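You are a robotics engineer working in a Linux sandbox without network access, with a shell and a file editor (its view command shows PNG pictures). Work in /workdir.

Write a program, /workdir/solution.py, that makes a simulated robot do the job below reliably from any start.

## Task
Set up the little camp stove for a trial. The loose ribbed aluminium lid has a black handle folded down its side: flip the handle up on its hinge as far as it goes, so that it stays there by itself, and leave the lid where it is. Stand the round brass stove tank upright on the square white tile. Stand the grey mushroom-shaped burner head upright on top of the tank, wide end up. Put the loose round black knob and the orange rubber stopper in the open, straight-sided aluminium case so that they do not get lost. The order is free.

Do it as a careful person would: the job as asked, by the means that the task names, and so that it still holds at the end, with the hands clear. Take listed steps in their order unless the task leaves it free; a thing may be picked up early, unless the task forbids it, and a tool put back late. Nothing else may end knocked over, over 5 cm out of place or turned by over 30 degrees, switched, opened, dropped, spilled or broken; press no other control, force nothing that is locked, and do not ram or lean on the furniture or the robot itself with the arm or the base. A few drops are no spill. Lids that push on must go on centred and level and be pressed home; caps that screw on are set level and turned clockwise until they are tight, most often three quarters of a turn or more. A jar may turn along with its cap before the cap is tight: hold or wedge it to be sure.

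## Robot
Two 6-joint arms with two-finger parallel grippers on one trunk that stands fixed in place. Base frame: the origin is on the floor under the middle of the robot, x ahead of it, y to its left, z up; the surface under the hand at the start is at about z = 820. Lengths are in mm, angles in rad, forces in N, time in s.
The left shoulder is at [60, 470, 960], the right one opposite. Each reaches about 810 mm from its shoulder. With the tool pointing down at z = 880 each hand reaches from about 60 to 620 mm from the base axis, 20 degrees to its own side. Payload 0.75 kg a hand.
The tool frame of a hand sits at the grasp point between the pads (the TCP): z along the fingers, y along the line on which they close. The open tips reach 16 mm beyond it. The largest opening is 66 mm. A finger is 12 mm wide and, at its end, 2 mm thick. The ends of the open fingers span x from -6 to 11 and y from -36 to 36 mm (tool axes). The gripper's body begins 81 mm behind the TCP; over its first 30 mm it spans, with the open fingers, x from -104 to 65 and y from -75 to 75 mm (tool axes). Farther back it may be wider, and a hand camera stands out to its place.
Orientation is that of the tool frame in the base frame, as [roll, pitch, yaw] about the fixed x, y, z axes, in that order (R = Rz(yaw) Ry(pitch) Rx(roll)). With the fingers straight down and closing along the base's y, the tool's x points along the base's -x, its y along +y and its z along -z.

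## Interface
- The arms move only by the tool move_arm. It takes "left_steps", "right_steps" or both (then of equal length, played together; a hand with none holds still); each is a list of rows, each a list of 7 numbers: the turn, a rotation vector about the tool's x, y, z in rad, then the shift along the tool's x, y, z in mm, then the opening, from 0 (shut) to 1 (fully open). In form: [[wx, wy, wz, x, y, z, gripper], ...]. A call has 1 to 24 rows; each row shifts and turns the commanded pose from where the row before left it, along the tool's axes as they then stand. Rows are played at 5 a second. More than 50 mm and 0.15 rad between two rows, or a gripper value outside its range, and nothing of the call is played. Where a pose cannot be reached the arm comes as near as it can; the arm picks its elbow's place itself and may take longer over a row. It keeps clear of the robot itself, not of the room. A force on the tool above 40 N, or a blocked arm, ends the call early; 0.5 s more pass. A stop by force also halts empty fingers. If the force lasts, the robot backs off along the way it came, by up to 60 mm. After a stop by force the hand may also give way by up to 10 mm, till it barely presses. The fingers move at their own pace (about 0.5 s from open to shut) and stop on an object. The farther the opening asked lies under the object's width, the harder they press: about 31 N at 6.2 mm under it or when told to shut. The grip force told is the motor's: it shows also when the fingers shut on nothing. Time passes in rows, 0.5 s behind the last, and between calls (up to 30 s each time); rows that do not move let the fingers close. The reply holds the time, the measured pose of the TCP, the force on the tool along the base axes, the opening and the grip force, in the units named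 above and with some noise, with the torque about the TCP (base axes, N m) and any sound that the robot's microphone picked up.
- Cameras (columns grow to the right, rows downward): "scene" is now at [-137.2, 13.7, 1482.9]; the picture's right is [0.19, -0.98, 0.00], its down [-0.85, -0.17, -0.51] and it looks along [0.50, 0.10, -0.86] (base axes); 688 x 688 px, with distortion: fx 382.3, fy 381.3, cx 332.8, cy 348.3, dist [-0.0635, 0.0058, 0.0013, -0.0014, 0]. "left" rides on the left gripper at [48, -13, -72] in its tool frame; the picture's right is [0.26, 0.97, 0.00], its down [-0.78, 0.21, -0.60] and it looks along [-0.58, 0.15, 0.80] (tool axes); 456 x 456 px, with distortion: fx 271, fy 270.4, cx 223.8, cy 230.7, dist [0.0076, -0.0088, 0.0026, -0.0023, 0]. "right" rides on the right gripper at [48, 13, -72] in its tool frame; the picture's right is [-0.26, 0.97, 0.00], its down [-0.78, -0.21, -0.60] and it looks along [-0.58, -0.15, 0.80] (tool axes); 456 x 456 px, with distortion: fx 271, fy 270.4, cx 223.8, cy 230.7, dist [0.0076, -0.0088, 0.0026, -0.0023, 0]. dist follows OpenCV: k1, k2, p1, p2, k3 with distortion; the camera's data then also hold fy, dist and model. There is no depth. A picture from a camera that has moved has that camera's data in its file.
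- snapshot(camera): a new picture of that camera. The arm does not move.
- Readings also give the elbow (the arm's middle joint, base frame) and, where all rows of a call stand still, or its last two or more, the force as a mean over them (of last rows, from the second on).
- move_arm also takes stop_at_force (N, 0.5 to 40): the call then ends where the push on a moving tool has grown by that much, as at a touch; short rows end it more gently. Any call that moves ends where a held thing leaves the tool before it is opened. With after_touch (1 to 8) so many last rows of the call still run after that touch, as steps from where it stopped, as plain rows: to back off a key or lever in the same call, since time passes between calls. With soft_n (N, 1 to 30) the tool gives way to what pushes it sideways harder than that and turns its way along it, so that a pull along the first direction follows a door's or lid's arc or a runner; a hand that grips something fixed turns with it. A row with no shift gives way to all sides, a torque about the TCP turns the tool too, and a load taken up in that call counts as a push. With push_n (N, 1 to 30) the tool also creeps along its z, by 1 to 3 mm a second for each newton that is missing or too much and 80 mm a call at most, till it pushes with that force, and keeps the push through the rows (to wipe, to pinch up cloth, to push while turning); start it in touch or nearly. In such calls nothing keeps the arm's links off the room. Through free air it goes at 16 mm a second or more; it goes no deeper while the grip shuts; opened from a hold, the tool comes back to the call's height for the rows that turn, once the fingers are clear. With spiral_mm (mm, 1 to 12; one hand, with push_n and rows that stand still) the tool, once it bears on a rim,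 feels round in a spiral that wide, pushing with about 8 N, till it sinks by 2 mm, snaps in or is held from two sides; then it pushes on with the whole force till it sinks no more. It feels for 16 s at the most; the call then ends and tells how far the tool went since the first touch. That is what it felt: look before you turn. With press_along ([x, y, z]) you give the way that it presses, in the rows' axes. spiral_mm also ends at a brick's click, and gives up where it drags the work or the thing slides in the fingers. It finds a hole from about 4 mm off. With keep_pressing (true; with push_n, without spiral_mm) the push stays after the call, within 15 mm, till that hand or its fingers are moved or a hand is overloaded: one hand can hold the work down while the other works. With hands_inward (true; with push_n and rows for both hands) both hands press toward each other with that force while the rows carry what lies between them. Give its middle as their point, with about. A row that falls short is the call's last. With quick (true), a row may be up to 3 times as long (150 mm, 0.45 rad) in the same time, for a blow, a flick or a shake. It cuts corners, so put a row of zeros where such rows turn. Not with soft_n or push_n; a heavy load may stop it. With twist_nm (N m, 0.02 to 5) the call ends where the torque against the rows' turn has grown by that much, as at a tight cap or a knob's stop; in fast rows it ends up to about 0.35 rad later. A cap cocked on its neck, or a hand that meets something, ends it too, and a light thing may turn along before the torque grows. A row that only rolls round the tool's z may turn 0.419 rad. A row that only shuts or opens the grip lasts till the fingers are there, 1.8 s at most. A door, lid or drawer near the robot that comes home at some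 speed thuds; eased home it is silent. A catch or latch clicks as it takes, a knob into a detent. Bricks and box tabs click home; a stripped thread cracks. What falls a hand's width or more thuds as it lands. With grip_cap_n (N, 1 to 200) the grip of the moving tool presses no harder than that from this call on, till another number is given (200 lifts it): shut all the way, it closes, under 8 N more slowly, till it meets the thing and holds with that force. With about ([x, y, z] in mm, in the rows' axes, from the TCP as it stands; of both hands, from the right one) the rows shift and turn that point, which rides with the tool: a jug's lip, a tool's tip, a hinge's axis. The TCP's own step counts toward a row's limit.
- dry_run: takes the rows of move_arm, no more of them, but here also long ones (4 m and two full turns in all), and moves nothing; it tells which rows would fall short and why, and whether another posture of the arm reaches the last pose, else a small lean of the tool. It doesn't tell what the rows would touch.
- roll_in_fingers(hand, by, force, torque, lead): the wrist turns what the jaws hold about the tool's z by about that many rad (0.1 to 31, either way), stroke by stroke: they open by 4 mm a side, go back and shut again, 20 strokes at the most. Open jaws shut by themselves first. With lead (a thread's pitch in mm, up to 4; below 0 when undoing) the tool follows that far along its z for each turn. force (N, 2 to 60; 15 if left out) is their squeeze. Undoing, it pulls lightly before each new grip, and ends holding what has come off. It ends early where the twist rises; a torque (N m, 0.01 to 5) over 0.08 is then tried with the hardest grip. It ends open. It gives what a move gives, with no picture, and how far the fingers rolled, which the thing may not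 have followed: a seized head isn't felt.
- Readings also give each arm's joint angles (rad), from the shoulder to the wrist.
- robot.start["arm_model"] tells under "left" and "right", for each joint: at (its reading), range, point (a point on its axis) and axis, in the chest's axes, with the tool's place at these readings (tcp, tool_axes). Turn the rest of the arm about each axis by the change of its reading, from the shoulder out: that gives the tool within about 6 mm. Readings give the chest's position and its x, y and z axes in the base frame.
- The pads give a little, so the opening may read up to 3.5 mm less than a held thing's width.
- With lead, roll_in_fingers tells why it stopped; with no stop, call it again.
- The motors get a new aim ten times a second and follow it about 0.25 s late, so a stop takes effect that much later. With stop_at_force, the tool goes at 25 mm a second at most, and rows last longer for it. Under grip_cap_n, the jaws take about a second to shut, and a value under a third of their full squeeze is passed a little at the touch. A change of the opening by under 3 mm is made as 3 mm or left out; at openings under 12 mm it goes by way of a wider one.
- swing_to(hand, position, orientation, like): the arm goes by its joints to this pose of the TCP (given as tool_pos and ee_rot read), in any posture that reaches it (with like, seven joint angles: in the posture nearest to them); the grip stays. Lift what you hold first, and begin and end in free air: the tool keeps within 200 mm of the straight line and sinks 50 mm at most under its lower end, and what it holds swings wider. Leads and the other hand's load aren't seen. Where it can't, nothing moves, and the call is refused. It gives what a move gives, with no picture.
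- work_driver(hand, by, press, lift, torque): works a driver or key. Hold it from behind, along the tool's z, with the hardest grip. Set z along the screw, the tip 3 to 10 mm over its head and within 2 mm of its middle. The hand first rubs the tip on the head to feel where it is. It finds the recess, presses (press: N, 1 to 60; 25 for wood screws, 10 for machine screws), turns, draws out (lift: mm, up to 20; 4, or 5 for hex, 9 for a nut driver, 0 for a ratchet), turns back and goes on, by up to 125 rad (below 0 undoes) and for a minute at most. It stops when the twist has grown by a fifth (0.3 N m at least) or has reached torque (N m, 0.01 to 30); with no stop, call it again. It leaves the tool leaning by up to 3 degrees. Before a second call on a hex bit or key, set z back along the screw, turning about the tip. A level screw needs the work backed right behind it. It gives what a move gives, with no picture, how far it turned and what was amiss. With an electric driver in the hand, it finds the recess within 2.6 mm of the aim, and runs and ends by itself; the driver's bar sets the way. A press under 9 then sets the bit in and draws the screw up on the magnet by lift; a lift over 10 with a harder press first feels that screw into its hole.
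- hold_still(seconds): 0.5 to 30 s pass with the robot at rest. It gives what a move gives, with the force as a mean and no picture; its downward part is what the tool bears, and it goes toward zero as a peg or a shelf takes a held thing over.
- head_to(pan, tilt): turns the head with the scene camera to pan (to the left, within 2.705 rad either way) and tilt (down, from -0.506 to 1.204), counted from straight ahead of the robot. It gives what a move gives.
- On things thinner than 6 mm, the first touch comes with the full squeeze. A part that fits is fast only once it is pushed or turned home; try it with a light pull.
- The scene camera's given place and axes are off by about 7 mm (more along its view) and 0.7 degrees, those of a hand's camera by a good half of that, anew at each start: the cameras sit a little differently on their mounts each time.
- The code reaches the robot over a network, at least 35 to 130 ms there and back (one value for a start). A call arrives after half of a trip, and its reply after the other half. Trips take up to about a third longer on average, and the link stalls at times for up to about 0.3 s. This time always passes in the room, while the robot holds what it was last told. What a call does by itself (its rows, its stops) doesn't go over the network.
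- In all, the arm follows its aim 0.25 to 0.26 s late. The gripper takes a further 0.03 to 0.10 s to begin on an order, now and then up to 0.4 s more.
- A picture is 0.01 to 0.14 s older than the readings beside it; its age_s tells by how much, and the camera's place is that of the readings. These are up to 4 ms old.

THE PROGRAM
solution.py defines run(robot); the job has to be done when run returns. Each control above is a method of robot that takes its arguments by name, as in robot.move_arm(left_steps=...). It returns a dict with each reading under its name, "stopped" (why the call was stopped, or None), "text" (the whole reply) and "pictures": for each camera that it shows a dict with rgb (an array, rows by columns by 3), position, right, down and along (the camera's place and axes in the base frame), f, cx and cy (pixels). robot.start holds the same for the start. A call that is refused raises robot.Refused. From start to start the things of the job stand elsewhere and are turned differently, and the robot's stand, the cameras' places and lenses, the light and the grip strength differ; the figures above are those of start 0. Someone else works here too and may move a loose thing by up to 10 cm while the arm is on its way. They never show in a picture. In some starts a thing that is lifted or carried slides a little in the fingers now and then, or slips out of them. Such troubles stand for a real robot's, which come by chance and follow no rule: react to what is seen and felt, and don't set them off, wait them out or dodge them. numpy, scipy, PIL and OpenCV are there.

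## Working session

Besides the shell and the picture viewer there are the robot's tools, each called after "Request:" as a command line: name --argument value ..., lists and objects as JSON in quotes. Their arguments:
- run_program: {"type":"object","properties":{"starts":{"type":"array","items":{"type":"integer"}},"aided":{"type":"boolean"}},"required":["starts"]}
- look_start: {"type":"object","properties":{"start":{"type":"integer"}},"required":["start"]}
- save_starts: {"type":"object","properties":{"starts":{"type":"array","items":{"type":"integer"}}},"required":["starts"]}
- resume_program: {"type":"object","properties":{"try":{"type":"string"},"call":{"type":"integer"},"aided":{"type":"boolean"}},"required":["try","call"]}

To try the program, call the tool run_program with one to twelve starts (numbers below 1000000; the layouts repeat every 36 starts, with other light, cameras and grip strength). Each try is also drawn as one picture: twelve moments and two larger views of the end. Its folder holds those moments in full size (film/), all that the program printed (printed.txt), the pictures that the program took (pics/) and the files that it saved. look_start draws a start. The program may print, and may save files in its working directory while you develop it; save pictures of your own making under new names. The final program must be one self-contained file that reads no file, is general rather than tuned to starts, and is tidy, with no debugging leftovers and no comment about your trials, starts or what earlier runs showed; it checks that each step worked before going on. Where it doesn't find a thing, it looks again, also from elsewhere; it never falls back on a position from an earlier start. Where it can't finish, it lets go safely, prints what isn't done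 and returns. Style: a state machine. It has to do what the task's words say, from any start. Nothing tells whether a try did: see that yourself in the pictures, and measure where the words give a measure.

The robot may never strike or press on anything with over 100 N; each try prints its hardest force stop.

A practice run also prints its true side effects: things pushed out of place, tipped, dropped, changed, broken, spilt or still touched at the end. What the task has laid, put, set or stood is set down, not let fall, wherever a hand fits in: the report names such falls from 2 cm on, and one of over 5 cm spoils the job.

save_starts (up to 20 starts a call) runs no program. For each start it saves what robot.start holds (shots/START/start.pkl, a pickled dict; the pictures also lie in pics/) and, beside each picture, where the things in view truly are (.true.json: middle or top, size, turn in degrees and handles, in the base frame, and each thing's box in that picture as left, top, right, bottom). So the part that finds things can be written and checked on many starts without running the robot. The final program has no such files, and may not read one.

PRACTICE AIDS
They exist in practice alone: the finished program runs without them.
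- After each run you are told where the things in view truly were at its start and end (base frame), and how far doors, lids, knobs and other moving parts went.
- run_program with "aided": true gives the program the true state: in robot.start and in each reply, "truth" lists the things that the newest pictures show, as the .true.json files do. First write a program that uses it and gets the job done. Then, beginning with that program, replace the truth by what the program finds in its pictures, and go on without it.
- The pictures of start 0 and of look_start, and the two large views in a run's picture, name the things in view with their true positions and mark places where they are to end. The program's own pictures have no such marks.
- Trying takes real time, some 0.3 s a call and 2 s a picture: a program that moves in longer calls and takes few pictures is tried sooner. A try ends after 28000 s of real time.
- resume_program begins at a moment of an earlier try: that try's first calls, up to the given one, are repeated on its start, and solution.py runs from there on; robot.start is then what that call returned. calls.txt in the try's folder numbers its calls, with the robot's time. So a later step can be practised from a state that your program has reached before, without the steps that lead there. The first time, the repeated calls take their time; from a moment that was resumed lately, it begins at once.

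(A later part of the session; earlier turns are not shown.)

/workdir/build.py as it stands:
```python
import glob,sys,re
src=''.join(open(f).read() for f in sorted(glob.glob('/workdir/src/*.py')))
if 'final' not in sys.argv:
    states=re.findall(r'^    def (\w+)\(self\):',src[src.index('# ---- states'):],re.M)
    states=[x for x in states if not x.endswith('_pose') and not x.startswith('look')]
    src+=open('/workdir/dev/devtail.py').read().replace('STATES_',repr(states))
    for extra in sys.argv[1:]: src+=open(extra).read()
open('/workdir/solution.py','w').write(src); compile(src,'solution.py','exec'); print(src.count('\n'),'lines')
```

```bash
cd /workdir && cat src/b_picture.py src/c_arm.py
```

```text
# ---------------------------------------------------------------- pictures

Edges = namedtuple("Edges", "points gains offsets weights matched")


class Picture:
    """An undistorted picture with its camera's pose; masked pixels show the robot itself."""

    def __init__(self, data):
        self.focal = np.array([data["f"], data.get("fy", data["f"])], float)
        self.centre = np.array([data["cx"], data["cy"]], float)
        lens = np.r_[np.c_[np.diag(self.focal), self.centre], [UP]]
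        self.rgb = cv2.undistort(data["rgb"], lens, np.array(data.get("dist", [0.0] * 5), float))
        axes = np.stack([data["right"], data["down"], data["along"]], 1)
        self.told = self.pose = Pose(data["position"], squared_up(axes))
        self.tones = cv2.GaussianBlur(16 * np.sqrt(self.rgb.astype(np.float32) + 4), (0, 0), 0.7)
        self.size = np.array(self.rgb.shape[1::-1])
        self.mask = np.ones(self.rgb.shape[:2], np.uint8)
        self.mask[5:-5, 5:-5] = 0

    def pixels(self, local):
        """Pixels of points in the camera's frame; those behind it land outside the picture."""
        depth = local[..., 2:]
        return np.where(depth > 5, local[..., :2] / np.maximum(depth, 5) * self.focal + self.centre, -9)

    def project(self, points):
        return self.pixels(self.pose.into(points))

    def index(self, pixels):
        cell = np.clip(pixels + 0.5, 0, self.size - 1).astype(int)
        return cell[..., 1], cell[..., 0]

    def shows(self, points):
        return self.mask[self.index(self.project(points))] == 0

    def mask_hull(self, local):
        corners = np.round(self.pixels(local[local[:, 2] > 5])).astype(np.int32)
        hull = cv2.convexHull(corners)
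        cv2.fillConvexPoly(self.mask, hull, 1)
        cv2.polylines(self.mask, [hull], True, 1, 7)

    def mask_balls(self, points, radii):
        local = self.pose.into(points)
        for pixel, depth, radius in zip(self.pixels(local), local[:, 2], radii):
            if depth > 2 * radius:
                centre = tuple(int(v) for v in pixel)
                cv2.circle(self.mask, centre, int(radius * self.focal[0] / depth) + 2, 1, -1)

    def directions(self, normals):
        return unit((normals @ self.pose.R)[..., :2])

    def edges(self, points, normals, spread, rough=0.0):
        """Finds the picture's edge nearest to each contour point, along its normal. The gains
        tell how many pixels the point moves along that normal for a shift in space."""
        local, across = self.pose.into(points), self.directions(normals)
        pixels, along = self.pixels(local), across[:, ::-1] * [-1, 1]
        slack = rough * self.focal[0] / max(np.median(local[:, 2]), 40)
        spread = np.hypot(spread, slack)
        reach = max(3.0, 2.5 * spread) + 0.5
        steps = np.arange(-reach, reach + 0.01, 0.5)
        profile = 0
        for side in (-1.5, 0, 1.5):
            at = (pixels + side * along)[:, None] + steps[:, None] * across[:, None]
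            profile = profile + cv2.remap(self.tones, at.astype(np.float32), None, cv2.INTER_LINEAR,
                                          borderMode=cv2.BORDER_REPLICATE) / 3
        slope = norm(profile[:, 2:] - profile[:, :-2])
        before, here, after = slope[:, :-2], slope[:, 1:-1], slope[:, 2:]
        peak = (here >= before) & (here > after)
        offset = steps[2:-2] + peak * 0.25 * (before - after) / np.minimum(before - 2 * here + after, -1e-6)
        strength = peak * here ** 2 / (here ** 2 + 36)
        likely = strength ** 1.5 * np.exp(-0.5 * (offset / spread) ** 2)
        best = np.arange(len(points)), likely.argmax(1)
        weights = likely[best] ** 2 / (likely.sum(1) + 0.05) / (likely[best] + 0.1)
        gains = np.c_[across, -(across * local[:, :2]).sum(1) / local[:, 2]] * self.focal[0] / local[:, 2:]
        matched = (abs(offset[best]) < np.hypot(1.3, 1.3 * slack)) & (strength[best] > 0.3)
        return Edges(points, gains @ self.pose.R.T, offset[best], 0.3 * weights / spread ** 2, matched)

    def darker_inside(self, points, normals, apart):
        """From -1 to 1, how clearly the picture is darker inside a contour than outside it."""
        pixels, across = self.project(points), apart * self.directions(normals)
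        outside, inside = (cv2.remap(self.tones, (pixels + side).astype(np.float32), None, cv2.INTER_LINEAR,
                                     borderMode=cv2.BORDER_REPLICATE).mean(-1) for side in (across, -across))
        return (outside - inside) / (abs(outside - inside) + 12)

    @cached_property
    def edge_maps(self):
        """For eight directions, how clearly an edge runs across that direction at each pixel."""
        gx, gy = (cv2.Sobel(self.tones, cv2.CV_32F, *order) / 8 for order in ((1, 0), (0, 1)))
        xx, yy, xy = (gx * gx).sum(2), (gy * gy).sum(2), (gx * gy).sum(2)
        maps = [((xx - yy) * np.cos(twice) + 2 * xy * np.sin(twice)) / (xx + yy + 25)
                for twice in np.arange(8) * np.pi / 4]
        return np.array([cv2.GaussianBlur(m, (0, 0), 1.3) * (self.mask == 0) for m in maps])

    def edge_score(self, pixels, normals):
        across = self.directions(normals)
        bins = np.round(np.arctan2(across[:, 1], across[:, 0]) * 8 / np.pi).astype(int) % 8
        return self.edge_maps[(bins, *self.index(pixels))].mean(-1)

    @cached_property
    def colours(self):
        """Brightness, redness and yellowness of each pixel, relative to the bench."""
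        logs = np.log(cv2.GaussianBlur(self.rgb.astype(np.float32), (0, 0), 1.0) + 6)
        red, green, blue = np.moveaxis(logs, 2, 0)
        colours = np.dstack([green, red - green, green - blue])
        bench = grid(np.arange(240, 560, 5), np.arange(-400, 450, 5), [TABLE])
        seen = colours[self.index(self.project(bench[self.shows(bench)]))]
        return colours - np.median(seen if len(seen) > 50 else colours[self.mask == 0], 0)

    def likeness(self, thing):
        """How well each pixel has the thing's colour, from 0 to 1."""
        low, high = thing.colour.T.astype(np.float32)
        outside = np.maximum(np.maximum(low - self.colours, self.colours - high), 0)
        return np.exp(-((outside / np.float32([0.15, 0.025, 0.025])) ** 2).sum(2)) * (self.mask == 0)

    def outline(self, thing, pose, others=(), spacing=2.5):
        """The visible contour of a thing at a pose: points, normals, and the share that shows."""
        eye = pose.into(self.pose.p)
        local, normals = thing.shape.contour(eye)
        keep = ~thing.shape.hides(local + 0.2 * normals, eye)
        points, normals = pose.out(local[keep]), normals[keep] @ pose.R.T
        shown = self.shows(points)
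        for other in others:
            if other is not thing and shown.any():
                seen_from = other.pose.into(self.pose.p)
                shown[shown] = ~other.shape.hides(other.pose.into(points[shown]), seen_from)
        points, normals = points[shown], normals[shown]
        _, first = np.unique(np.floor(self.project(points) / spacing) @ [1, 4096], return_index=True)
        return points[first], normals[first], shown.mean() if len(shown) else 0.0

    def fit(self, thing, pose, spread):
        """Fits one thing's pose by its outline. Returns it, and the share that lies on edges."""
        support = [0.0]

        def measure(change, reach):
            points, normals, _ = self.outline(thing, pose.nudged(change))
            if len(points) > 8:
                edges = self.edges(points, normals, reach, thing.shape.rough)
                support.append(edges.matched.mean())
                yield nudge_rows(points, edges.gains, pose.p), edges

        change, _ = refine(np.diag(spread) ** 2, measure, (5, 3, 2, 1.3, 1, 1))
        return pose.nudged(change), support[-1]

    def search(self, thing, places, floor, stances):
        """Good matches of a thing among places (x, y) and stances (yaw, tilt): (score, pose) each."""
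        middles = np.c_[places, np.full(len(places), floor + thing.shape.height / 2)]
        shown = self.shows(middles)
        if not shown.any():
            return
        likeness, distance = self.likeness(thing), np.median(norm(middles[shown] - self.pose.p))
        nearby = cv2.blur(likeness, (max(3, int(thing.shape.radius * self.focal[0] / distance)),) * 2)
        places = places[shown & (nearby[self.index(self.project(middles))] > 0.2)]
        cells = np.floor(places / (0.2 * distance)) @ [1, 4096]
        for cell in np.unique(cells):
            group = places[cells == cell]
            shifts = np.c_[group - group.mean(0), np.zeros(len(group))][:, None]
            for yaw, tilt in stances:
                pose = thing.resting(group.mean(0), floor, yaw, tilt)
                eye = pose.into(self.pose.p)
                points, normals = thing.shape.contour(eye)
                keep = np.flatnonzero(~thing.shape.hides(points + 0.2 * normals, eye))
                keep = keep[np.linspace(0, len(keep) - 1, 70).astype(int)]
                pixels = self.project(pose.out(points[keep]) + shifts)
                colour = likeness[self.index(self.project(pose.out(thing.shape.core) + shifts))].mean(1)
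                scores = self.edge_score(pixels, normals[keep] @ pose.R.T) * (0.3 + 0.7 * colour)
                yield scores.max(), pose.shifted(shifts[scores.argmax(), 0])


def refine(cov, measure, spreads, start=None):
    """An iterated Kalman update from edges that are sought ever nearer to the outline.
    measure(change, spread) gives pairs of Jacobian rows and Edges. Returns change and cov."""
    prior = np.linalg.inv(cov)
    change = np.zeros(len(cov)) if start is None else start
    for spread in spreads:
        information, pull = prior.copy(), -prior @ change
        for rows, edges in measure(change, spread):
            information += rows.T @ (rows * edges.weights[:, None])
            pull += rows.T @ (edges.weights * edges.offsets)
        change = change + np.linalg.solve(information, pull)
    return change, np.linalg.inv(information)


# ---------------------------------------------------------------- arms

class Trouble(Exception):
    """A step did not work; the job goes on from a fresh look."""


def lofted(step, across, *sections):
    """Points over the sides of a solid, from its sections (z, x0, x1, y0, y1) in falling z."""
    sections = np.array(sections, float)
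    z = np.linspace(sections[0, 0], sections[-1, 0], 2 + int(np.ptp(sections[:, 0]) / step))
    x0, x1, y0, y1 = (np.interp(-z, -sections[:, 0], column) for column in sections.T[1:])
    square = grid(*[np.linspace(0, 1, across)] * 2)
    u, v = square[(abs(square - 0.5) > 0.49).any(1)].T[:, :, None]
    return np.stack([x0 + u * (x1 - x0), y0 + v * (y1 - y0), z + 0 * u], -1).reshape(-1, 3)


def paired(points, gap):
    """The points of one finger, measured from its pad, for both fingers."""
    one = points + [0, gap / 2, 0]
    return [one, one * [1, -1, 1]]


def steps_along(poses):
    return [a.inverse() @ b for a, b in zip(poses, poses[1:])]


TIP = np.array([3.0, 0.0, 16.4])
WIDEST = 66.0
WEDGE = (16.4, -1.8, 7.9, 0, 2.3), (-35, -20.5, 18.3, 5, 24), (-57, -28.5, 18, 7, 25)
KNUCKLE = (-35, 0, 18.3, 5, 24), (-42, 0, 24, 6, 25), (-54, 0, 25, 7, 25), (-66, -20, 20, 7, 25)
FINGER = [np.r_[lofted(3.5, 2, *WEDGE), lofted(12, 3, *WEDGE)], lofted(4, 2, *KNUCKLE)]
FINGER_EDGES = [np.linspace((8.4, 3.37, 13.84), (15.57, 18.48, -21.41), 24),
                np.linspace((-2.76, 0.18, 13.79), (-21.07, 5.25, -36.71), 24),
                np.linspace((5.95, -0.09, 16.38), (0.14, -0.09, 16.43), 6)]
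PALM = np.r_[lofted(30, 9, (-81, -25, 25, -75, 75), (-111, -25, 25, -75, 75)),
             lofted(35, 4, (-100, -104, -58, -24, 24), (-135, -104, -58, -24, 24)),
             lofted(40, 3, (-115, -40, 40, -40, 40), (-235, -35, 35, -35, 35))]
CAMERA_BOX = lofted(25, 5, (-68, 43, 67, -12, 12), (-92, 43, 67, -12, 12))


class Arm:
    """An arm with its hand and camera. Its error is what the readings miss: six joint offsets, a
    shift of the base, and a last nudge of the hand that changes with posture and load."""
    LENGTH, REACH = 606.0, 584.0  # from the shoulder to the wrist: stretched, and as used
    WRIST = 200.0  # from the wrist to the grasp point
    ROLL = 2.6

    def __init__(self, robot, side):
        self.robot, self.side = robot, side
        model, chest = robot.start["arm_model"][side], np.array(robot.start["chest position"])
        self.joints = [i for i, axis in enumerate(model["axis"]) if any(axis)]
        self.zero = np.array(model["at"])[self.joints]
        self.axes = unit(np.array(model["axis"])[self.joints])
        self.points = np.array(model["point"])[self.joints] + chest
        self.tool = Pose(model["tcp"] + chest, squared_up(np.array(model["tool_axes"]).T))
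        self.shoulder = self.points[1]
        self.error = np.zeros(15)
        self.trail = self.wound = np.zeros(6)  # the command's lead: for friction, and beyond that
        self.opening, self.held = WIDEST, None
        self.read(robot.start)
        self.q_seen = self.q
        told = Picture(robot.start["pictures"][side]).told
        self.mount = self.told_mount = self.chain(self.q)[0].inverse() @ told
        self.mount_cov = None

    def read(self, reply):
        axes = Rotation.from_euler("xyz", reply[f"{self.side}_ee_rot"]).as_matrix()
        angles = np.array(reply[f"{self.side}_joint angles"])[self.joints]
        self.q = self.solve(Pose(reply[f"{self.side}_tool_pos"], axes), angles, np.zeros(15))
        self.gap = reply[f"{self.side}_finger_gap"]

    def chain(self, q):
        """The tool's pose at joint angles q, how each joint nudges it, and the joints' places."""
        link, axes, points = Pose(np.zeros(3)), [], []
        for axis, point, R in zip(self.axes, self.points, turn(self.axes * (q - self.zero)[:, None])):
            axes.append(link.R @ axis)
            points.append(link.out(point))
            link = link @ Pose(point - R @ point, R)
        tool = link @ self.tool
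        return tool, np.c_[np.cross(axes, tool.p - points), axes].T, np.array(points)

    def hand_at(self, q, error):
        """The hand's true pose, and how each part of the error nudges it."""
        tool, jacobian, _ = self.chain(q + error[:6])
        return tool.shifted(error[6:9]).nudged(error[9:]), np.c_[jacobian, np.eye(6, 3), np.eye(6)]

    @property
    def hand(self):
        return self.hand_at(self.q, self.error)[0]

    def solve(self, goal, q, error):
        scale = np.repeat([1.0, self.WRIST], 3)
        for _ in range(30):
            hand, jacobian = self.hand_at(q, error)
            miss = scale * np.r_[goal.p - hand.p, turn_of(goal.R @ hand.R.T)]
            if norm(miss) < 0.02:
                break
            rows = scale[:, None] * jacobian[:, :6]
            step = np.linalg.solve(rows.T @ rows + 10 * np.eye(6), rows.T @ miss)
            q = q + step * min(1, 0.4 / abs(step).max())
        return q

    def stretch(self, places, axes):
        return norm(places - self.WRIST * axes[..., 2] - self.shoulder)

    def bend(self, places, axes):
        """By how much the fingers point more steeply down than the forearm; at zero the wrist flips."""
        wrist, fingers = places - self.WRIST * axes[..., 2] - self.shoulder, axes[..., 2]
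        forearm = np.arccos(np.minimum(norm(wrist) / self.LENGTH, 1)) - np.arcsin(unit(wrist)[..., 2])
        return np.arctan2(-fingers[..., 2], (fingers[..., :2] * unit(wrist[..., :2])).sum(-1)) - forearm

    def radial(self, places):
        return bearing(places - self.shoulder)

    def reachable(self, pose):
        """The pose, drawn level towards the shoulder as far as the reach demands."""
        wrist = pose.p - self.WRIST * pose.R[:, 2] - self.shoulder
        level = np.sqrt(max(self.REACH ** 2 - wrist[2] ** 2, 0))
        return pose.shifted(-unit(wrist * [1, 1, 0]) * over(norm(wrist[:2]), level))

    def cloud(self, gap):
        """Points over the hand, in its own frame."""
        camera = CAMERA_BOX + [0, self.told_mount.p[1], 0]
        return np.concatenate([*paired(np.concatenate(FINGER), gap), PALM, camera])

    def balls(self):
        """Balls that cover the arm and the hand: middles and radii."""
        shoulder, elbow, wrist = self.chain(self.q + self.error[:6])[2][[1, 2, 4]]
        links = np.r_[np.linspace(shoulder, elbow, 12), np.linspace(elbow, wrist, 12)]
        hand = self.hand.out(self.cloud(self.gap)[::3])
        sizes = np.where(self.hand.into(hand)[:, 2] < -60, 20, 6)
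        return np.r_[links, hand], np.r_[np.full(len(links), 45), sizes]

    # ---- motion

    def line(self, start, goal, pace):
        """Poses along a straight way, eased at both ends, at most pace mm apart."""
        ends = np.array([np.r_[pose.p, hand_angles(pose.R)] for pose in (start, goal)])
        ends[:, 3] = wrapped(ends[:, 3] - self.radial(ends[:, :3]))
        span = ends[1] - ends[0]
        turning = norm(span[3:]) + abs(np.diff(self.radial(ends[:, :3]))[0])
        count = int(1.5 * max(norm(span[:3]) / pace, turning / 0.11)) + 1
        t = np.linspace(0, 1, count + 1)[1:, None]
        way = ends[0] + t * t * (3 - 2 * t) * span
        axes = hand_axes(way[:, 3] + self.radial(way[:, :3]), way[:, 4], way[:, 5])
        return [self.reachable(Pose(place, R)) for place, R in zip(way[:, :3], axes)]

    def play(self, steps, **options):
        """Plays steps of the command. Tells whether the arm could take all their poses."""
        reached = True
        rows = [[float(v) for v in (*turn_of(step.R), *step.p, self.opening / WIDEST)] for step in steps]
        for first in range(0, len(rows), 24):
            reply = self.robot.move_arm(**{f"{self.side}_steps": rows[first:first + 24]}, **options)
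            self.read(reply)
            if reply["stopped"]:
                self.trail = self.wound = np.zeros(6)
                raise Trouble(f"the {self.side} arm stopped: {reply['stopped']}")
            if self.held and not self.grips(self.held):
                raise Trouble(f"the {self.held.name} has slipped from the fingers")
            reached &= "out of reach" not in reply["text"]
        return reached

    def grips(self, thing):
        return thing.hold.width - 7 < self.gap < thing.hold.width + 3

    def friction(self, pose):
        """How far each joint trails its command; the shoulder does so more the farther it reaches."""
        out = norm((pose.p - self.WRIST * pose.R[:, 2] - self.shoulder)[:2])
        return np.array([1.5, 3 + out / 30, 5, 1.8, 2.5, 1.3]) / 1000

    def follow(self, path, **options):
        """Takes the true hand along a path; each joint's command leads by what it trails."""
        before, q, trail = self.q, self.q, self.trail
        commands = [self.chain(q + trail)[0]]
        for pose in path:
            step, most = self.solve(pose, q, self.error) - q, self.friction(pose)
            q, trail = q + step, np.clip(trail + step * most / 0.0012, -most, most)
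            commands.append(self.chain(q + trail)[0])
        reached = self.play(steps_along(commands + commands[-1:]), **options)
        lead = q + trail - self.q
        moving = (self.q - before) * np.sign(lead) > 0.001
        self.trail = np.where(moving, np.sign(lead) * most, np.clip(lead, -most, most))
        lasting = reached * np.exp(-(norm(self.q - before) / 0.1) ** 2)
        self.wound = np.clip(lasting * (self.wound + lead - self.trail), -0.02, 0.02)

    def go(self, goal, pace=30, within=4.0, tries=3):
        """Goes straight to a pose and corrects what friction leaves. Returns the last miss."""
        goal, miss = self.reachable(goal), np.inf
        for left in range(tries, -1, -1):
            self.follow(self.line(self.hand, goal, pace))
            before, miss = miss, norm(goal.p - self.hand.p)
            overshot = miss > before + 2
            if miss < within or left == 1 and not overshot:
                break
        return miss

    def ease(self):
        """Takes the command back to where the joints are, so that the motors stop straining."""
        commands = [self.chain(self.q + share * (self.trail + self.wound))[0] for share in (1, 0.5, 0)]
        self.trail = self.wound = np.zeros(6)
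        self.play(steps_along(commands))

    def open_to(self, opening):
        self.opening = min(opening, WIDEST)
        self.play([Pose(np.zeros(3))] * 3)

    # ---- what the hand's camera shows of the hand itself

    def finger_edges(self, eye):
        points, normals = [], []
        for line in FINGER_EDGES:
            for edge, inside in zip(paired(line, self.gap), paired(np.array([-5, 8, -30]), self.gap)):
                normal = unit(np.cross(edge[-1] - edge[0], eye - edge))
                points.append(edge)
                normals.append(normal * np.sign(((edge - inside) * normal).sum(1))[:, None])
        return np.concatenate(points), np.concatenate(normals)

    def find_mount(self, picture):
        """Fits the camera's place on the hand to the edges of the empty fingers."""
        picture.pose = self.mount
        points, normals = self.finger_edges(self.mount.p)
        if self.mount_cov is None:
            shifts = grid(*[np.linspace(-15, 15, 27)] * 3)
            scores = sum(picture.darker_inside(points - shifts[:, None], normals, apart) for apart in (1.5, 3))
            self.mount = self.mount.shifted(shifts[(scores.mean(1) - 0.0002 * norm(shifts) ** 2).argmax()])
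            self.mount_cov = np.diag([2.5] * 3 + [0.004] * 3) ** 2

        def measure(change, spread):
            picture.pose = self.mount.nudged(change)
            edges = picture.edges(points, normals, spread)
            return [(-nudge_rows(points, edges.gains, picture.pose.p), edges)]

        change, self.mount_cov = refine(self.mount_cov, measure, (2.5, 1.5, 1, 1))
        self.mount = self.mount.nudged(change)

    def mask_fingers(self, picture):
        for part in FINGER:
            for finger in paired(part, self.gap):
                picture.mask_hull(self.mount.into(finger))

    def find_grip(self, picture):
        """Fits the held thing's pose in the hand; seeks it wider if it has slid. Tells success."""
        thing, picture.pose = self.held, self.mount
        grip, support = picture.fit(thing, thing.grip, [2, 1, 2, 0.02, 0.06, 0.02])
        if support < 0.6:
            points, normals, _ = picture.outline(thing, thing.grip)

            def cost(slides):
                axes = turn(slides[:, 3:] * [0, 1, 0])
                moved = carried(points - thing.grip.p, thing.grip.p + slides[:, :3], axes)
                return -picture.edge_score(picture.project(moved), normals)

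            slide = minimise(cost, [-15, -1, -6, -0.5], [15, 1, 22, 0.5])[1]
            slid = thing.grip.nudged(np.r_[slide[:3], 0, slide[3], 0])
            grip, support = max((grip, support), picture.fit(thing, slid, [4, 1, 4, 0.03, 0.15, 0.03]),
                                key=lambda fit: fit[1])
        if support > 0.45:
            thing.grip = grip
        return support > 0.45
```

```bash
cd /workdir && cat src/d_world.py src/e_plans.py
```

```text
# ---------------------------------------------------------------- the world

Fit = namedtuple("Fit", "change cov support")


class World:
    """What is known of the things, the arms and the scene camera, as one Kalman filter."""
    SCENE_SPREAD = np.r_[7, 7, 7, np.radians([0.8] * 3)]
    ARM_SPREAD = np.r_[np.radians([1.0, 1.3, 0.8, 2.5, 2.5, 2.8]), 3, 3, 3]
    NUDGE_SPREAD = np.r_[1.2, 1.2, 1.2, np.radians([0.3] * 3)]
    ASTRAY_SPREAD = np.r_[4, 4, 2, np.radians([0.3] * 3)]
    BENCH = np.array([[170, -420], [620, 520]])
    SUPPORT = 0.42  # the share of an outline that must lie on edges for a thing to count as seen

    def __init__(self, robot):
        self.robot, self.things = robot, make_things()
        self.arms = {side: Arm(robot, side) for side in ("left", "right")}
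        self.scene_error = np.zeros(6)
        arm = np.r_[self.ARM_SPREAD, self.NUDGE_SPREAD]
        spreads = {"scene": self.SCENE_SPREAD, "left": arm, "right": arm,
                   **{name: np.ones(6) for name in self.things}}
        ends = np.cumsum([len(spread) for spread in spreads.values()])
        self.slots = {name: slice(end - len(spreads[name]), end) for name, end in zip(spreads, ends)}
        self.cov = np.diag(np.concatenate(list(spreads.values())) ** 2)
        self.seen = []

    @property
    def resting(self):
        return [thing for thing in self.things.values() if thing.pose and not thing.holder]

    @property
    def solids(self):
        return [thing for thing in self.things.values() if thing.pose]

    def nudge_slot(self, side):
        return slice(self.slots[side].stop - 6, self.slots[side].stop)

    def put(self, thing, pose, spread):
        """Starts anew on a thing that rests at about this pose."""
        slot = self.slots[thing.name]
        self.cov[slot] = self.cov[:, slot] = 0
        self.cov[slot, slot] = np.diag([spread, spread, 0.1, 0.002, 0.002, 0.15]) ** 2
        thing.pose = pose

    def loosen(self, thing, by):
        """Allows for a thing's having been nudged."""
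        slot = self.slots[thing.name]
        self.cov[slot, slot] += np.diag([by, by, 0, 0, 0, by / 50]) ** 2

    def drift(self, arm):
        """The hand's last nudge fades as the posture changes."""
        keep, slot = 0.95 * np.exp(-norm(arm.q - arm.q_seen) / 0.5), self.nudge_slot(arm.side)
        self.cov[slot] *= keep
        self.cov[:, slot] *= keep
        self.cov[slot, slot] += (1 - keep ** 2) * np.diag(self.NUDGE_SPREAD ** 2)
        arm.error[9:] *= keep
        arm.q_seen = arm.q

    def aim(self, camera, picture, change):
        """Sets the picture's pose for a change of the state. Returns the point about which the
        camera is nudged, and how the state nudges it."""
        slot, jacobian = self.slots[camera], np.zeros((6, len(self.cov)))
        if camera == "scene":
            picture.pose, jacobian[:, slot] = picture.told.nudged(self.scene_error + change[slot]), np.eye(6)
            return picture.pose.p, jacobian
        arm = self.arms[camera]
        hand, jacobian[:, slot] = arm.hand_at(arm.q, arm.error + change[slot])
        picture.pose = hand @ arm.mount
        return hand.p, jacobian

    def rough_change(self, camera, picture, things):
        """Searches far for the change of a hand's error that lays all things on their images."""
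        pivot, jacobian = self.aim(camera, picture, np.zeros(len(self.cov)))
        cov = jacobian @ self.cov @ jacobian.T
        root = np.linalg.cholesky(cov + np.diag([25, 25, 0, 0, 0, 0]))
        models = []
        for thing in things:
            points, normals, _ = picture.outline(thing, thing.pose, self.solids, spacing=9)
            likeness = cv2.GaussianBlur(picture.likeness(thing), (0, 0), 4)
            models.append((thing.pose.out(thing.shape.core[::2]), likeness, points, normals))

        def cost(samples):
            nudges = samples @ root.T
            back, total = turn(-nudges[:, 3:]), 0.01 * (samples ** 2).sum(1)
            places = pivot - (back @ (pivot + nudges[:, :3])[..., None])[..., 0]
            for core, likeness, points, normals in models:
                total -= 0.5 * likeness[picture.index(picture.project(carried(core, places, back)))].mean(1)
                if len(points):
                    total -= picture.edge_score(picture.project(carried(points, places, back)), normals)
            return total

        sample = minimise(cost, [-3] * 6, [3] * 6, count=800, rounds=14)[1]
        return self.cov @ jacobian.T @ np.linalg.solve(cov, root @ sample)

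    def fit(self, camera, picture, things, start=None):
        solids, support = self.solids, {}

        def measure(change, spread):
            pivot, jacobian = self.aim(camera, picture, change)
            for thing in things:
                slot = self.slots[thing.name]
                pose = thing.pose.nudged(change[slot])
                points, normals, _ = picture.outline(thing, pose, solids)
                support[thing] = 0.0
                if len(points) > 8:
                    edges = picture.edges(points, normals, spread, thing.shape.rough)
                    rows = -nudge_rows(points, edges.gains, pivot) @ jacobian
                    rows[:, slot] = nudge_rows(points, edges.gains, pose.p)
                    support[thing] = edges.matched.mean()
                    yield rows, edges

        spreads = (2, 1.3, 1, 1) if camera == "scene" else (4, 3, 2, 1.3, 1, 1)
        return Fit(*refine(self.cov, measure, spreads, start), support)

    def first_fit(self, camera, picture, things):
        """Fits the things; where they match poorly, tries whether the hand is farther off than
        was thought. Returns the change from which the better fit began, and that fit."""
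        fit = self.fit(camera, picture, things)
        if camera == "scene" or not things or np.mean(list(fit.support.values())) > 0.75:
            return None, fit
        cov, slot = self.cov.copy(), self.nudge_slot(camera)
        self.cov[slot, slot] += np.diag(self.ASTRAY_SPREAD ** 2)
        start = self.rough_change(camera, picture, things)
        wide = self.fit(camera, picture, things, start)
        if sum(wide.support.values()) > sum(fit.support.values()) + 0.2 * np.sqrt(len(things)):
            return start, wide
        self.cov = cov
        return None, fit

    def accept(self, camera, picture, fit):
        self.cov = (fit.cov + fit.cov.T) / 2
        self.scene_error += fit.change[self.slots["scene"]]
        for side, arm in self.arms.items():
            arm.error += fit.change[self.slots[side]]
        for thing in self.resting:
            thing.pose = thing.pose.nudged(fit.change[self.slots[thing.name]])
        for thing in fit.support:
            thing.missing = thing.dropped = False
            self.seen.append(thing)
        self.prepare(camera, picture)

    def prepare(self, camera, picture):
        self.aim(camera, picture, np.zeros(len(self.cov)))
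        for arm in self.arms.values():
            if arm.held:
                arm.held.pose = arm.hand @ arm.held.grip

    def floors(self, thing, places):
        """Sorts places by what the thing could rest on there: pairs of height and places."""
        free = np.ones(len(places), bool)
        for other in self.resting:
            if other is thing or other.missing or thing.pose and other.rests_on(thing):
                continue
            apart = norm(places - other.pose.p[:2])
            if other.seat and other.upright and thing.hold:
                yield other.floor, places[apart < other.seat.radius]
            free &= apart > 0.7 * (other.shape.radius + (thing.shape.radius if other.shape.height > 10 else 0))
        yield TABLE, places[free]

    def seek(self, camera, picture, thing, least=0.7):
        """Looks for a thing that may not be where it was thought to be."""
        step = 3.0 if camera == "scene" else 1.5
        places = grid(*(np.arange(low, high, step) for low, high in self.BENCH.T))
        if thing.pose and not thing.dropped:
            places = places[norm(places - thing.pose.p[:2]) < 130]
        stances = [(yaw, 0.0) for yaw in thing.yaws]
        for tilt in thing.toppled if thing.pose else ():
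            stances += [(yaw, tilt) for yaw in np.arange(1 if tilt == np.pi else 24) * np.pi / 12]
        found = sorted((match for floor, some in self.floors(thing, places)
                        for match in picture.search(thing, some, floor, stances)), key=lambda match: -match[0])
        before, cov, trials = thing.pose, self.cov.copy(), []
        riders = [other for other in self.resting if before and other.rests_on(thing)]
        for score, pose in found[:5]:
            if score > max(0.2, 0.6 * found[0][0]):
                self.put(thing, Pose(pose.p, before.R) if before and thing.name == "lid" else pose, 20)
                fit = self.fit(camera, picture, [thing])
                trials.append((fit.support[thing] + 0.3 * score, thing.pose, fit))
        merit, pose, fit = max(trials, key=lambda trial: trial[0], default=(0, None, None))
        if merit < least:
            thing.pose, self.cov = before, cov
            return self.prepare(camera, picture)
        thing.pose = pose
        self.accept(camera, picture, fit)
        for rider in riders:
            self.put(rider, rider.pose.shifted(thing.pose.p - before.p), 3)

    def look(self, camera, data=None):
        """Takes in a picture. Afterwards, seen lists the things that it showed."""
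        picture = Picture(data or self.robot.snapshot(camera=camera)["pictures"][camera])
        self.seen, arm = [], self.arms.get(camera)
        if arm:
            arm.q = arm.solve(picture.told @ arm.told_mount.inverse(), arm.q, np.zeros(15))
            self.drift(arm)
            if arm.gap > 30 and arm.gap > arm.opening - 1:
                arm.find_mount(picture)
            arm.mask_fingers(picture)
            if arm.held and arm.find_grip(picture):
                self.seen.append(arm.held)
        self.prepare(camera, picture)
        for other in self.arms.values():
            if other is not arm:
                picture.mask_balls(*other.balls())
        for thing in self.resting:
            self.loosen(thing, 0.2)
        shares = {thing: picture.outline(thing, thing.pose, self.solids)[2] for thing in self.resting}
        things = [thing for thing, share in shares.items() if share > 0.2 and not thing.dropped]
        start, fit = self.first_fit(camera, picture, things)
        while things and min(fit.support.values()) < self.SUPPORT:
            things.remove(min(things, key=fit.support.get))
            fit = self.fit(camera, picture, things, start if things else None)
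        self.accept(camera, picture, fit)
        for thing, share in shares.items():
            thing.missing |= share > 0.45 and thing not in things
        for thing in self.things.values():
            if thing.missing and not thing.holder:
                self.seek(camera, picture, thing)
            elif thing in things and shares[thing] > 0.45 and fit.support[thing] < 0.68:
                self.seek(camera, picture, thing, least=fit.support[thing] + 0.36)
        return picture

    def find_strap(self, picture, searches):
        """Fits the lid's turn and the strap's angle, and tells whether the strap showed clearly.
        Each search gives how far the two may be off, and the score that it needs."""
        lid = self.things["lid"]
        shape, eye = lid.shape, picture.pose.p

        def cost(samples):
            yaws = turn(samples[:, :1] * UP) @ lid.pose.R
            axes = yaws @ turn(samples[:, 1:] * [0, 1, 0])
            points = carried(shape.strap, lid.pose.p + yaws @ shape.hinge(0).p, axes)
            normals = np.cross(shape.tangents @ axes.swapaxes(1, 2), eye - points)
            normals *= np.sign((normals * (shape.outwards @ axes.swapaxes(1, 2))).sum(2))[..., None]
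            faces = np.cross(shape.tangents, shape.outwards) @ axes.swapaxes(1, 2)
            points += shape.HALF_THICKNESS * faces * np.sign((faces * normals).sum(2))[..., None]
            hidden = shape.hides(lid.pose.into(points.reshape(-1, 3)), lid.pose.into(eye))
            shown = picture.shows(points) & ~hidden.reshape(len(samples), -1)
            return -(picture.darker_inside(points, normals, 1.5) * shown).sum(1) / (shown.sum(1) + 15)

        def match(yaws, angles, needed):
            low, high = np.clip([shape.opened - angles, shape.opened + angles], 0, Lid.STOP + 0.05)
            least, sample = minimise(cost, [-yaws, low], [yaws, high], 150 + int(150 * yaws), 7)
            return -least - needed, *sample

        merit, yaw, opened = max(match(*search) for search in searches)
        if merit > 0:
            lid.pose, shape.opened = lid.pose.nudged([0, 0, 0, 0, 0, yaw]), opened
        return merit > 0


# ---------------------------------------------------------------- plans

Move = namedtuple("Move", "cost arm angles goal up")
Stroke = namedtuple("Stroke", "cost arm angles swing")
View = namedtuple("View", "cost arm pose")


def grasp_poses(thing, yaw, lean):
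    """The hand's places and axes for taking a thing with these angles."""
    axes = hand_axes(yaw, lean)
    pad = thing.pose.out(UP * (thing.hold.height - thing.shape.height / 2))
    pad[2] = max(pad[2], thing.base + thing.hold.depth + 6)
    return pad - axes @ (TIP - UP * thing.hold.depth), axes


def place_poses(move, thing, grip, settings):
    """The hand's places and axes for setting a thing down on the move's goal, or on the bench.
    Settings are rows of x, y, drop, the hand's roll, and two angles by which the thing tilts."""
    x, y, drop, roll, lean, side = settings.T
    up = DOWN @ grip.R @ move.up
    level = turn(unit(np.cross(up, UP)) * np.arccos(np.clip(up[2], -1, 1))) @ DOWN
    seat = np.r_[move.goal.pose.p[:2], move.goal.floor] if move.goal else UP * TABLE
    middles = seat + np.stack([x, y, drop], -1)
    axes = hand_axes(move.arm.radial(middles) + roll, lean, side) @ DOWN @ level
    middles[..., 2] += thing.shape.middle_height(np.arccos(np.clip((axes @ grip.R)[..., 2, 2], -1, 1)))
    return middles - axes @ grip.p, axes


def pinch_pose(lid, yaw, lean):
    """The hand's pose with its fingertips astride the strap's hook; the angles are the lid's."""
    shape, axes = lid.shape, lid.pose.R @ turn([0, lean, 0]) @ hand_axes(yaw)
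    depth = min(3.3 + 10 * shape.opened, 6)
    return Pose(lid.pose.out(shape.hinge(shape.opened).out(shape.HOOK)) - axes @ (TIP - UP * depth), axes)


def swung(lid, pose, swing, count):
    """The poses that a hand goes through as it turns about the strap's hinge. They rise a little,
    as a hinge that is pressed down would tip the lid along with the strap."""
    grip = (lid.pose @ lid.shape.hinge(0)).inverse() @ pose
    return [(lid.pose @ lid.shape.hinge(share * swing) @ grip).shifted(UP * min(4 * share, 2))
            for share in np.linspace(0, 1, count)]


def crowding(room, wanted=12.0):
    return 10 * (over(wanted, room) / wanted) ** 2 + 8 * over(2.5, room)


def cheapest(plans):
    return min((plan for plan in plans if plan.cost < Planner.LIMIT), key=lambda plan: plan.cost, default=None)


class Planner:
    """Chooses arms, angles and ways by the cost of reach and of crowding."""
    LEANS = (-0.8, -0.3, -0.15, 0.0, 0.15, 0.3, 0.45, 0.6, 0.8)
    RELAY = 9.0  # the cost of setting a thing down on the bench and taking it anew
    STACK = 20.0  # the cost of putting the stopper on the knob rather than beside it
    LIMIT = 110.0
    RELEASE = 4.0  # how far the fingers open in the case

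    def __init__(self, world):
        self.world, self.things = world, world.things
        self.front = np.inf  # the bench is known to reach this near

    def other(self, arm):
        return next(other for other in self.world.arms.values() if other is not arm)

    def room(self, points, ignore=()):
        """For each set of points, how near it comes to the resting things."""
        room, low, high = np.full(len(points), 60.0), points.min(0), points.max(0)
        for thing in self.world.resting:
            near = thing.distance(np.clip(thing.pose.p, low, high)) < 60
            if thing not in ignore and near.any():
                room = np.minimum(room, thing.distance(points[:, near]).min(1))
        return room

    def strain(self, arm, places, axes, points):
        """The cost of reaching far, of a bent or twisted wrist, of grazing the bench, and of
        nearing what may lie behind the job."""
        stretch, radial = arm.stretch(places, axes), arm.radial(places)
        roll, tilt = abs(wrapped(hand_yaw(axes) - radial)), np.arccos(np.clip(-axes[:, 2, 2], -1, 1))
        inwards = -np.sin(tilt) * np.cos(bearing(axes[..., 2]) - radial)
        behind = max(thing.pose.p[0] for thing in self.world.resting) + 60
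        return (over(stretch, 545) ** 2 / 250 + 4 * over(stretch, arm.REACH - 5)
                + 0.3 * roll ** 2 + 12 * tilt ** 2 + 200 * over(tilt, 0.88)
                + 150 * over(inwards, 0.35) + 300 * over(0.12, arm.bend(places, axes))
                + 60 * over(roll + tilt, arm.ROLL + 0.3)
                + 8 * over(TABLE + 3, points[..., 2].min(1)) + over(points[..., 0].max(1), behind) / 10)

    def trouble_at(self, arm, poses, cloud, ignore=(), wanted=12.0):
        """The cost of the worst of some poses."""
        places, axes = np.array([pose.p for pose in poses]), np.array([pose.R for pose in poses])
        points = carried(cloud, places, axes)
        return (self.strain(arm, places, axes, points) + crowding(self.room(points, ignore), wanted)).max()

    def in_case(self, thing):
        case = self.things["case"]
        return bool(thing and thing.pose and case.pose and (thing is case or thing.inside(case)))

    @staticmethod
    def opening(thing):
        return min(thing.hold.width + 20, WIDEST)

    def grasps(self, arm, thing):
        """For each lean the best way to take the thing: (cost, yaw, lean)."""
        yaws = arm.radial(thing.pose.p) + np.linspace(-arm.ROLL, arm.ROLL, 41)
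        if thing.lying:
            yaws = bearing(thing.pose.R[:, 2]) + np.array([0, np.pi])
        cloud, case = arm.cloud(self.opening(thing)), self.things["case"]
        under = [other for other in self.world.resting if thing.rests_on(other)]
        for lean in self.LEANS:
            places, axes = grasp_poses(thing, yaws, lean)
            points = carried(cloud, places, axes)
            room = self.room(points, [thing, self.things["tile"], *under])
            if self.in_case(thing):
                room = np.minimum(room, self.room_in_case(points))
            costs = self.strain(arm, places, axes, points) + crowding(room)
            for best in np.argsort(costs)[:2 if thing.lying else 1]:
                yield costs[best], yaws[best], lean

    def room_in_case(self, points):
        """For each set of points, how near it comes to the case's wall."""
        case = self.things["case"]
        radius, above = norm(points[..., :2] - case.pose.p[:2]), points[..., 2] - case.top
        wall = np.where(above < 0, BORE - radius, np.hypot(over(BORE, radius), above))
        return np.where(radius > case.shape.radius + 25, 25, wall).min(1)

    def place(self, move, thing, grip):
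        """The best way to set a held thing down: (cost, settings for place_poses)."""
        arm, goal, case, tile = move.arm, move.goal, self.things["case"], self.things["tile"]
        cloud = arm.cloud(thing.hold.width + (self.RELEASE if self.in_case(goal) else 12))
        body = grip.out(thing.shape.skin)
        if self.in_case(goal):  # the thing comes in along the fingers
            body = np.concatenate([body - UP * back for back in (0, 6, 12)])
        first = not any(self.in_case(other) for other in self.world.resting if other not in (case, thing))

        def cost(settings):
            places, axes = place_poses(move, thing, grip, settings)
            points, skin = carried(cloud, places, axes), carried(body, places, axes)
            middles, total = places + axes @ grip.p, self.strain(arm, places, axes, points)
            if self.in_case(goal):
                both = np.concatenate([points, skin], 1)
                wall, fall = self.room_in_case(both), middles[:, 2] - goal.floor - thing.shape.height / 2
                return (total + crowding(wall + 1, 8) + 15 * over(1.0, wall)
                        + crowding(self.room(both, [thing, goal, case]) + 1, 6)
                        + fall / 3 + 3 * over(fall, 14.5) + 15 * norm(settings[:, 4:]) ** 2
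                        + first * over(20, norm(settings[:, :2])) / 3)
            total += crowding(self.room(points, [thing, goal, tile]))
            if goal:
                return total + crowding(self.room(skin, [thing, goal, tile]), 6)
            if thing.fallen and abs(move.up[2]) < 0.5:  # it is to be stood up next, taken from its top end
                axes = hand_axes(bearing(-(axes @ grip.R)[..., 2]), max(self.LEANS))
                points = carried(cloud, middles, axes)
                total += self.strain(arm, middles, axes, points) + crowding(self.room(points, [thing, tile]))
            taker = arm if thing.fallen else self.other(arm)
            return (total + crowding(self.room(skin, [thing]), 50)
                    + over(taker.stretch(middles, DOWN), 535) ** 2 / 400)

        if self.in_case(goal):
            high = np.array([35, 35, 20, arm.ROLL, 0.4, 0.4] if goal is case else [2, 2, 3, arm.ROLL, 0.3, 0.3])
            return minimise(cost, -high * [1, 1, 0, 1, 1, 1], high, count=120, rounds=14)
        x, y = ((0, 0), (0, 0)) if goal else ((self.front + 25, self.front + 150), (-140, 140))
        return minimise(cost, [x[0], y[0], 0, -arm.ROLL, 0, 0], [x[1], y[1], 0, arm.ROLL, 0, 0],
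                        count=30 if goal else 100, rounds=4)

    def options(self, thing, goal, grip):
        """Where a thing so gripped may go next: (goal, its own direction that is to point up,
        the cost of what then remains to be done)."""
        if thing.fallen:
            flank = unit(np.cross(UP, grip.R[1]))
            if thing.lying:
                yield None, UP, self.RELAY
            yield None, flank if flank @ grip.R[2] < 0 else -flank, 5 * self.RELAY
            return
        knob, up = self.things["knob"], thing.pose.R[2]
        if goal:
            yield goal, up, 0.0
        if self.in_case(goal) and self.in_case(knob) and knob is not thing and not knob.lying:
            yield knob, up, self.STACK
        yield None, up, self.RELAY

    def move(self, thing, goal):
        """The best arm and grasp for bringing a thing to its goal, or a step nearer to it."""
        best = Move(self.LIMIT, None, None, None, None)
        for arm in self.world.arms.values():
            grasps = sorted(self.grasps(arm, thing))
            for cost, *angles in grasps if thing.fallen else grasps[:2]:
                grip = Pose(*grasp_poses(thing, *angles)).inverse() @ thing.pose
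                for to, up, later in self.options(thing, goal, grip):
                    move = Move(cost + later, arm, angles, to, up)
                    if goal and not (to or thing.fallen) and move.cost < best.cost:
                        move = move._replace(cost=move.cost + self.second_leg(self.other(arm), thing, goal))
                    if move.cost < best.cost:
                        move = move._replace(cost=move.cost + self.place(move, thing, grip)[0])
                        best = min(best, move, key=lambda move: move.cost)
        return best if best.arm else None

    def second_leg(self, arm, thing, goal):
        """What it costs the other arm to set the thing on its goal."""
        yaw = bearing(thing.pose.R[:, 2])
        grip = Pose(*grasp_poses(thing, yaw, 0.15)).inverse() @ thing.pose
        return self.place(Move(0, arm, None, goal, thing.pose.R[2]), thing, grip)[0]

    def stroke(self):
        """The best way to swing the strap on. Near its stop there is no swing: it is pressed home."""
        lid, strokes = self.things["lid"], []
        rest = Lid.STOP + 0.02 - lid.shape.opened if lid.shape.opened < Lid.STOP - 0.17 else 0.0
        leans = [0.0] if not rest else [-0.05] if lid.shape.opened < 0.3 else np.arange(-3, 3) / 10
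        for arm in self.world.arms.values():
            for yaw, lean in grid([0, np.pi], leans):
                swing, start = min(rest, 0.68 - lean), pinch_pose(lid, yaw, lean)
                strap = start.into((lid.pose @ lid.shape.hinge(lid.shape.opened)).out(lid.shape.strap))
                cloud = np.r_[arm.cloud(26), strap[strap[:, 2] < 22]]
                cost = self.trouble_at(arm, swung(lid, start, swing, 4), cloud, [lid])
                cost += 12 * (swing < rest) + 5 * (yaw == 0)
                strokes.append(Stroke(cost, arm, (yaw, lean), swing))
        return cheapest(strokes)

    def view(self, point, distance, slant, yaws=np.arange(12) * np.pi / 6):
        """The best way to look at a point from so far, and slanting so much from straight above."""
        views = []
        for arm in self.world.arms.values():
            for yaw, lean in grid(yaws, np.clip(slant - np.array([0.65, 0.45, 0.25]), -0.15, 0.5)):
                axes, sight = hand_axes(yaw, lean), hand_axes(yaw, slant)[:, 2]
                pose = Pose(point - distance * sight - axes @ arm.mount.p, axes)
                views.append(View(self.trouble_at(arm, [pose], arm.cloud(WIDEST), wanted=30), arm, pose))
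        return cheapest(views)

    def way(self, arm, goal):
        """Corners of the lowest clear way from the hand to a pose: up, across and down."""
        cloud, margin = arm.cloud(WIDEST)[::2], 25
        if arm.held:
            cloud, margin = np.r_[cloud, arm.held.grip.out(arm.held.shape.skin)], 15
        start = arm.hand
        for height in [*np.arange(min(start.p[2], goal.p[2]), TABLE + 220, 10), TABLE + 220]:
            ends = [arm.reachable(end.shifted(UP * over(height, end.p[2]))) for end in (start, goal)]
            points = np.array([pose.out(cloud) for pose in (ends[0], *arm.line(*ends, 20))])
            if min(self.room(points).min(), points[..., 2].min() - TABLE) > margin:
                break
        return [*ends, goal]
```

```bash
cd /workdir && cp -r src src_v4 && python3 build.py && cat dev/devtail.py
```

```text
1758 lines


# ================================================================ development only
import pickle as _pickle, time as _time, traceback as _tb
np.set_printoptions(linewidth=200, suppress=True, precision=1)
_NAMES={'small brass stove tank':'tank','stove burner head':'head','rubber stopper':'stopper','stove knob':'knob','ribbed stove case':'case','ribbed stove case cover':'lid','glue drip tile':'tile','stove case handle':'handle'}
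_LOG=open('log.txt','w'); _TRUTH={}
def _p(*a): print(*a,file=_LOG,flush=True)
class _Proxy:
    def __init__(s,r): s._r=r; s.start=r.start; s.Refused=r.Refused; s.log=[]; s.t=0; s.n=0
    def __getattr__(s,name):
        def call(**k):
            rep=getattr(s._r,name)(**k); s.log.append((name,k,rep)); s.t=rep.get('t',s.t); s.n+=1
            for t in rep.get('truth') or []:
                if t['name'] in _NAMES: _TRUTH[_NAMES[t['name']]]=t
            if 'ound' in rep.get('text','') and 'sound' in rep['text'].lower(): _p('   SOUND',[l for l in rep['text'].split('\n') if 'sound' in l.lower()])
            return rep
        return call
def _wrap(cls,name,after):
    f=getattr(cls,name)
    def g(self,*a,**k):
        r=f(self,*a,**k); after(self,r,*a,**k); return r
    g.__name__=name; setattr(cls,name,g)
def _fit(w,r,*a,**k): w._sup=getattr(w,'_sup',[])+[r.support]
_wrap(World,'fit',_fit)
def _looked(w,pic,camera,data=None):
    s=' ; '.join(' '.join(f'{t.name[:2]}{v*100:.0f}' for t,v in x.items()) for x in w._sup[:1]+w._sup[1:][-1:]); w._sup=[]
    a=w.arms.get(camera); x=''
    if a and a.held: x=f' grip {a.held.grip.p} tilt {np.degrees(a.held.tilt):.1f} sup {pic._gs:.2f}'
    _p(f'  #{w.robot.n} look {camera}: {s}{x}',*(['MISSING']+m if (m:=[n for n,t in w.things.items() if t.missing]) else []))
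    im=(255*(pic.rgb/255.)**.7).astype(np.uint8); solids=[t for t in w.things.values() if t.pose]
    for t in solids:
        for u,v in pic.project(pic.outline(t,t.pose,solids,4)[0]): cv2.circle(im,(int(u+.5),int(v+.5)),0,(255,0,0) if t.missing else (0,255,0),-1)
    cv2.imwrite(f'ov{w.robot.n:03d}_{camera}.jpg',im[...,::-1],[1,93])
_wrap(World,'look',_looked)
def _pf(pic,r,*a,**k): pic._gs=max(r[1],getattr(pic,'_gs',0))
_wrap(Picture,'fit',_pf)
def _went(a,r,*x,**k): _p(f'    #{a.robot.n} {a.side[0]} at {a.hand.p} miss {a.reachable(x[0][-1]).p-a.hand.p} ang {np.degrees(norm(turn_of(x[0][-1].R@a.hand.R.T))):.1f} gap {a.gap} F {a.robot.log[-1][2][a.side+"_wrist_force"]}')
_wrap(Arm,'follow',_went)
def _strap(w,r,*a,**k):
    l=w.things['lid']; h=_TRUTH.get('handle',{}); _p(f'    strap {r} open {np.degrees(l.shape.opened):.1f} yaw {np.degrees(bearing(l.pose.R[:,0])):.1f} true',h.get('now'),h.get('axis') and round(np.degrees(np.arctan2(-h['axis'][0],h['axis'][1]))%360-360,1),_TRUTH.get('lid',{}).get('centre'))
_min=minimise
def minimise(*a,**k):
    r=_min(*a,**k); World._least=r[0]; return r
_wrap(World,'find_strap',_strap)
def _opened(a,r,o): _p(f'    open {o:.1f} -> {a.gap}')
_wrap(Arm,'open_to',_opened)
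def _state(name):
    f=getattr(Job,name)
    def g(self):
        _p(f'#{self.robot.n} t={self.robot.t} cpu={_time.process_time():.0f} {name.upper()}',self.thing.name if self.thing else '')
        if name=='approach': _p('   plan',round(self.plan.cost,1),self.plan.arm.side,self.plan.goal and self.plan.goal.name,np.degrees(self.plan.angles))
        if name=='release': _p('   settings',self.settings[:3],np.degrees(self.settings[3:]),'thing',(self.arm.hand@self.thing.grip).p,'true',_TRUTH.get(self.thing.name,{}).get('centre'))
        if name=='reach_handle': _p('   plan',round(self.plan.cost,1),self.plan.arm.side,self.plan.angles,round(self.plan.swing,2))
        if name=='choose':
            _p('   est ',' '.join(f'{n[:2]}{t.pose.p}' for n,t in self.things.items() if t.pose))
            if _TRUTH: _p('   true',' '.join(f'{n[:2]}{np.array(_TRUTH[n]["centre"])}' for n in self.things if n in _TRUTH))
        try: return f(self)
        except Exception as e: _p('   TROUBLE',repr(e)); raise
    g.__name__=name; setattr(Job,name,g)
for _n in STATES_: _state(_n)
def run(robot):
    r=_Proxy(robot); t0=_time.time()
    try: Job(r).run()
    finally:
        _pickle.dump((r.start,r.log),open('log.pkl','wb')); print('calls',r.n,'t',r.t,'real %.0f cpu %.0f'%(_time.time()-t0,_time.process_time()))
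```

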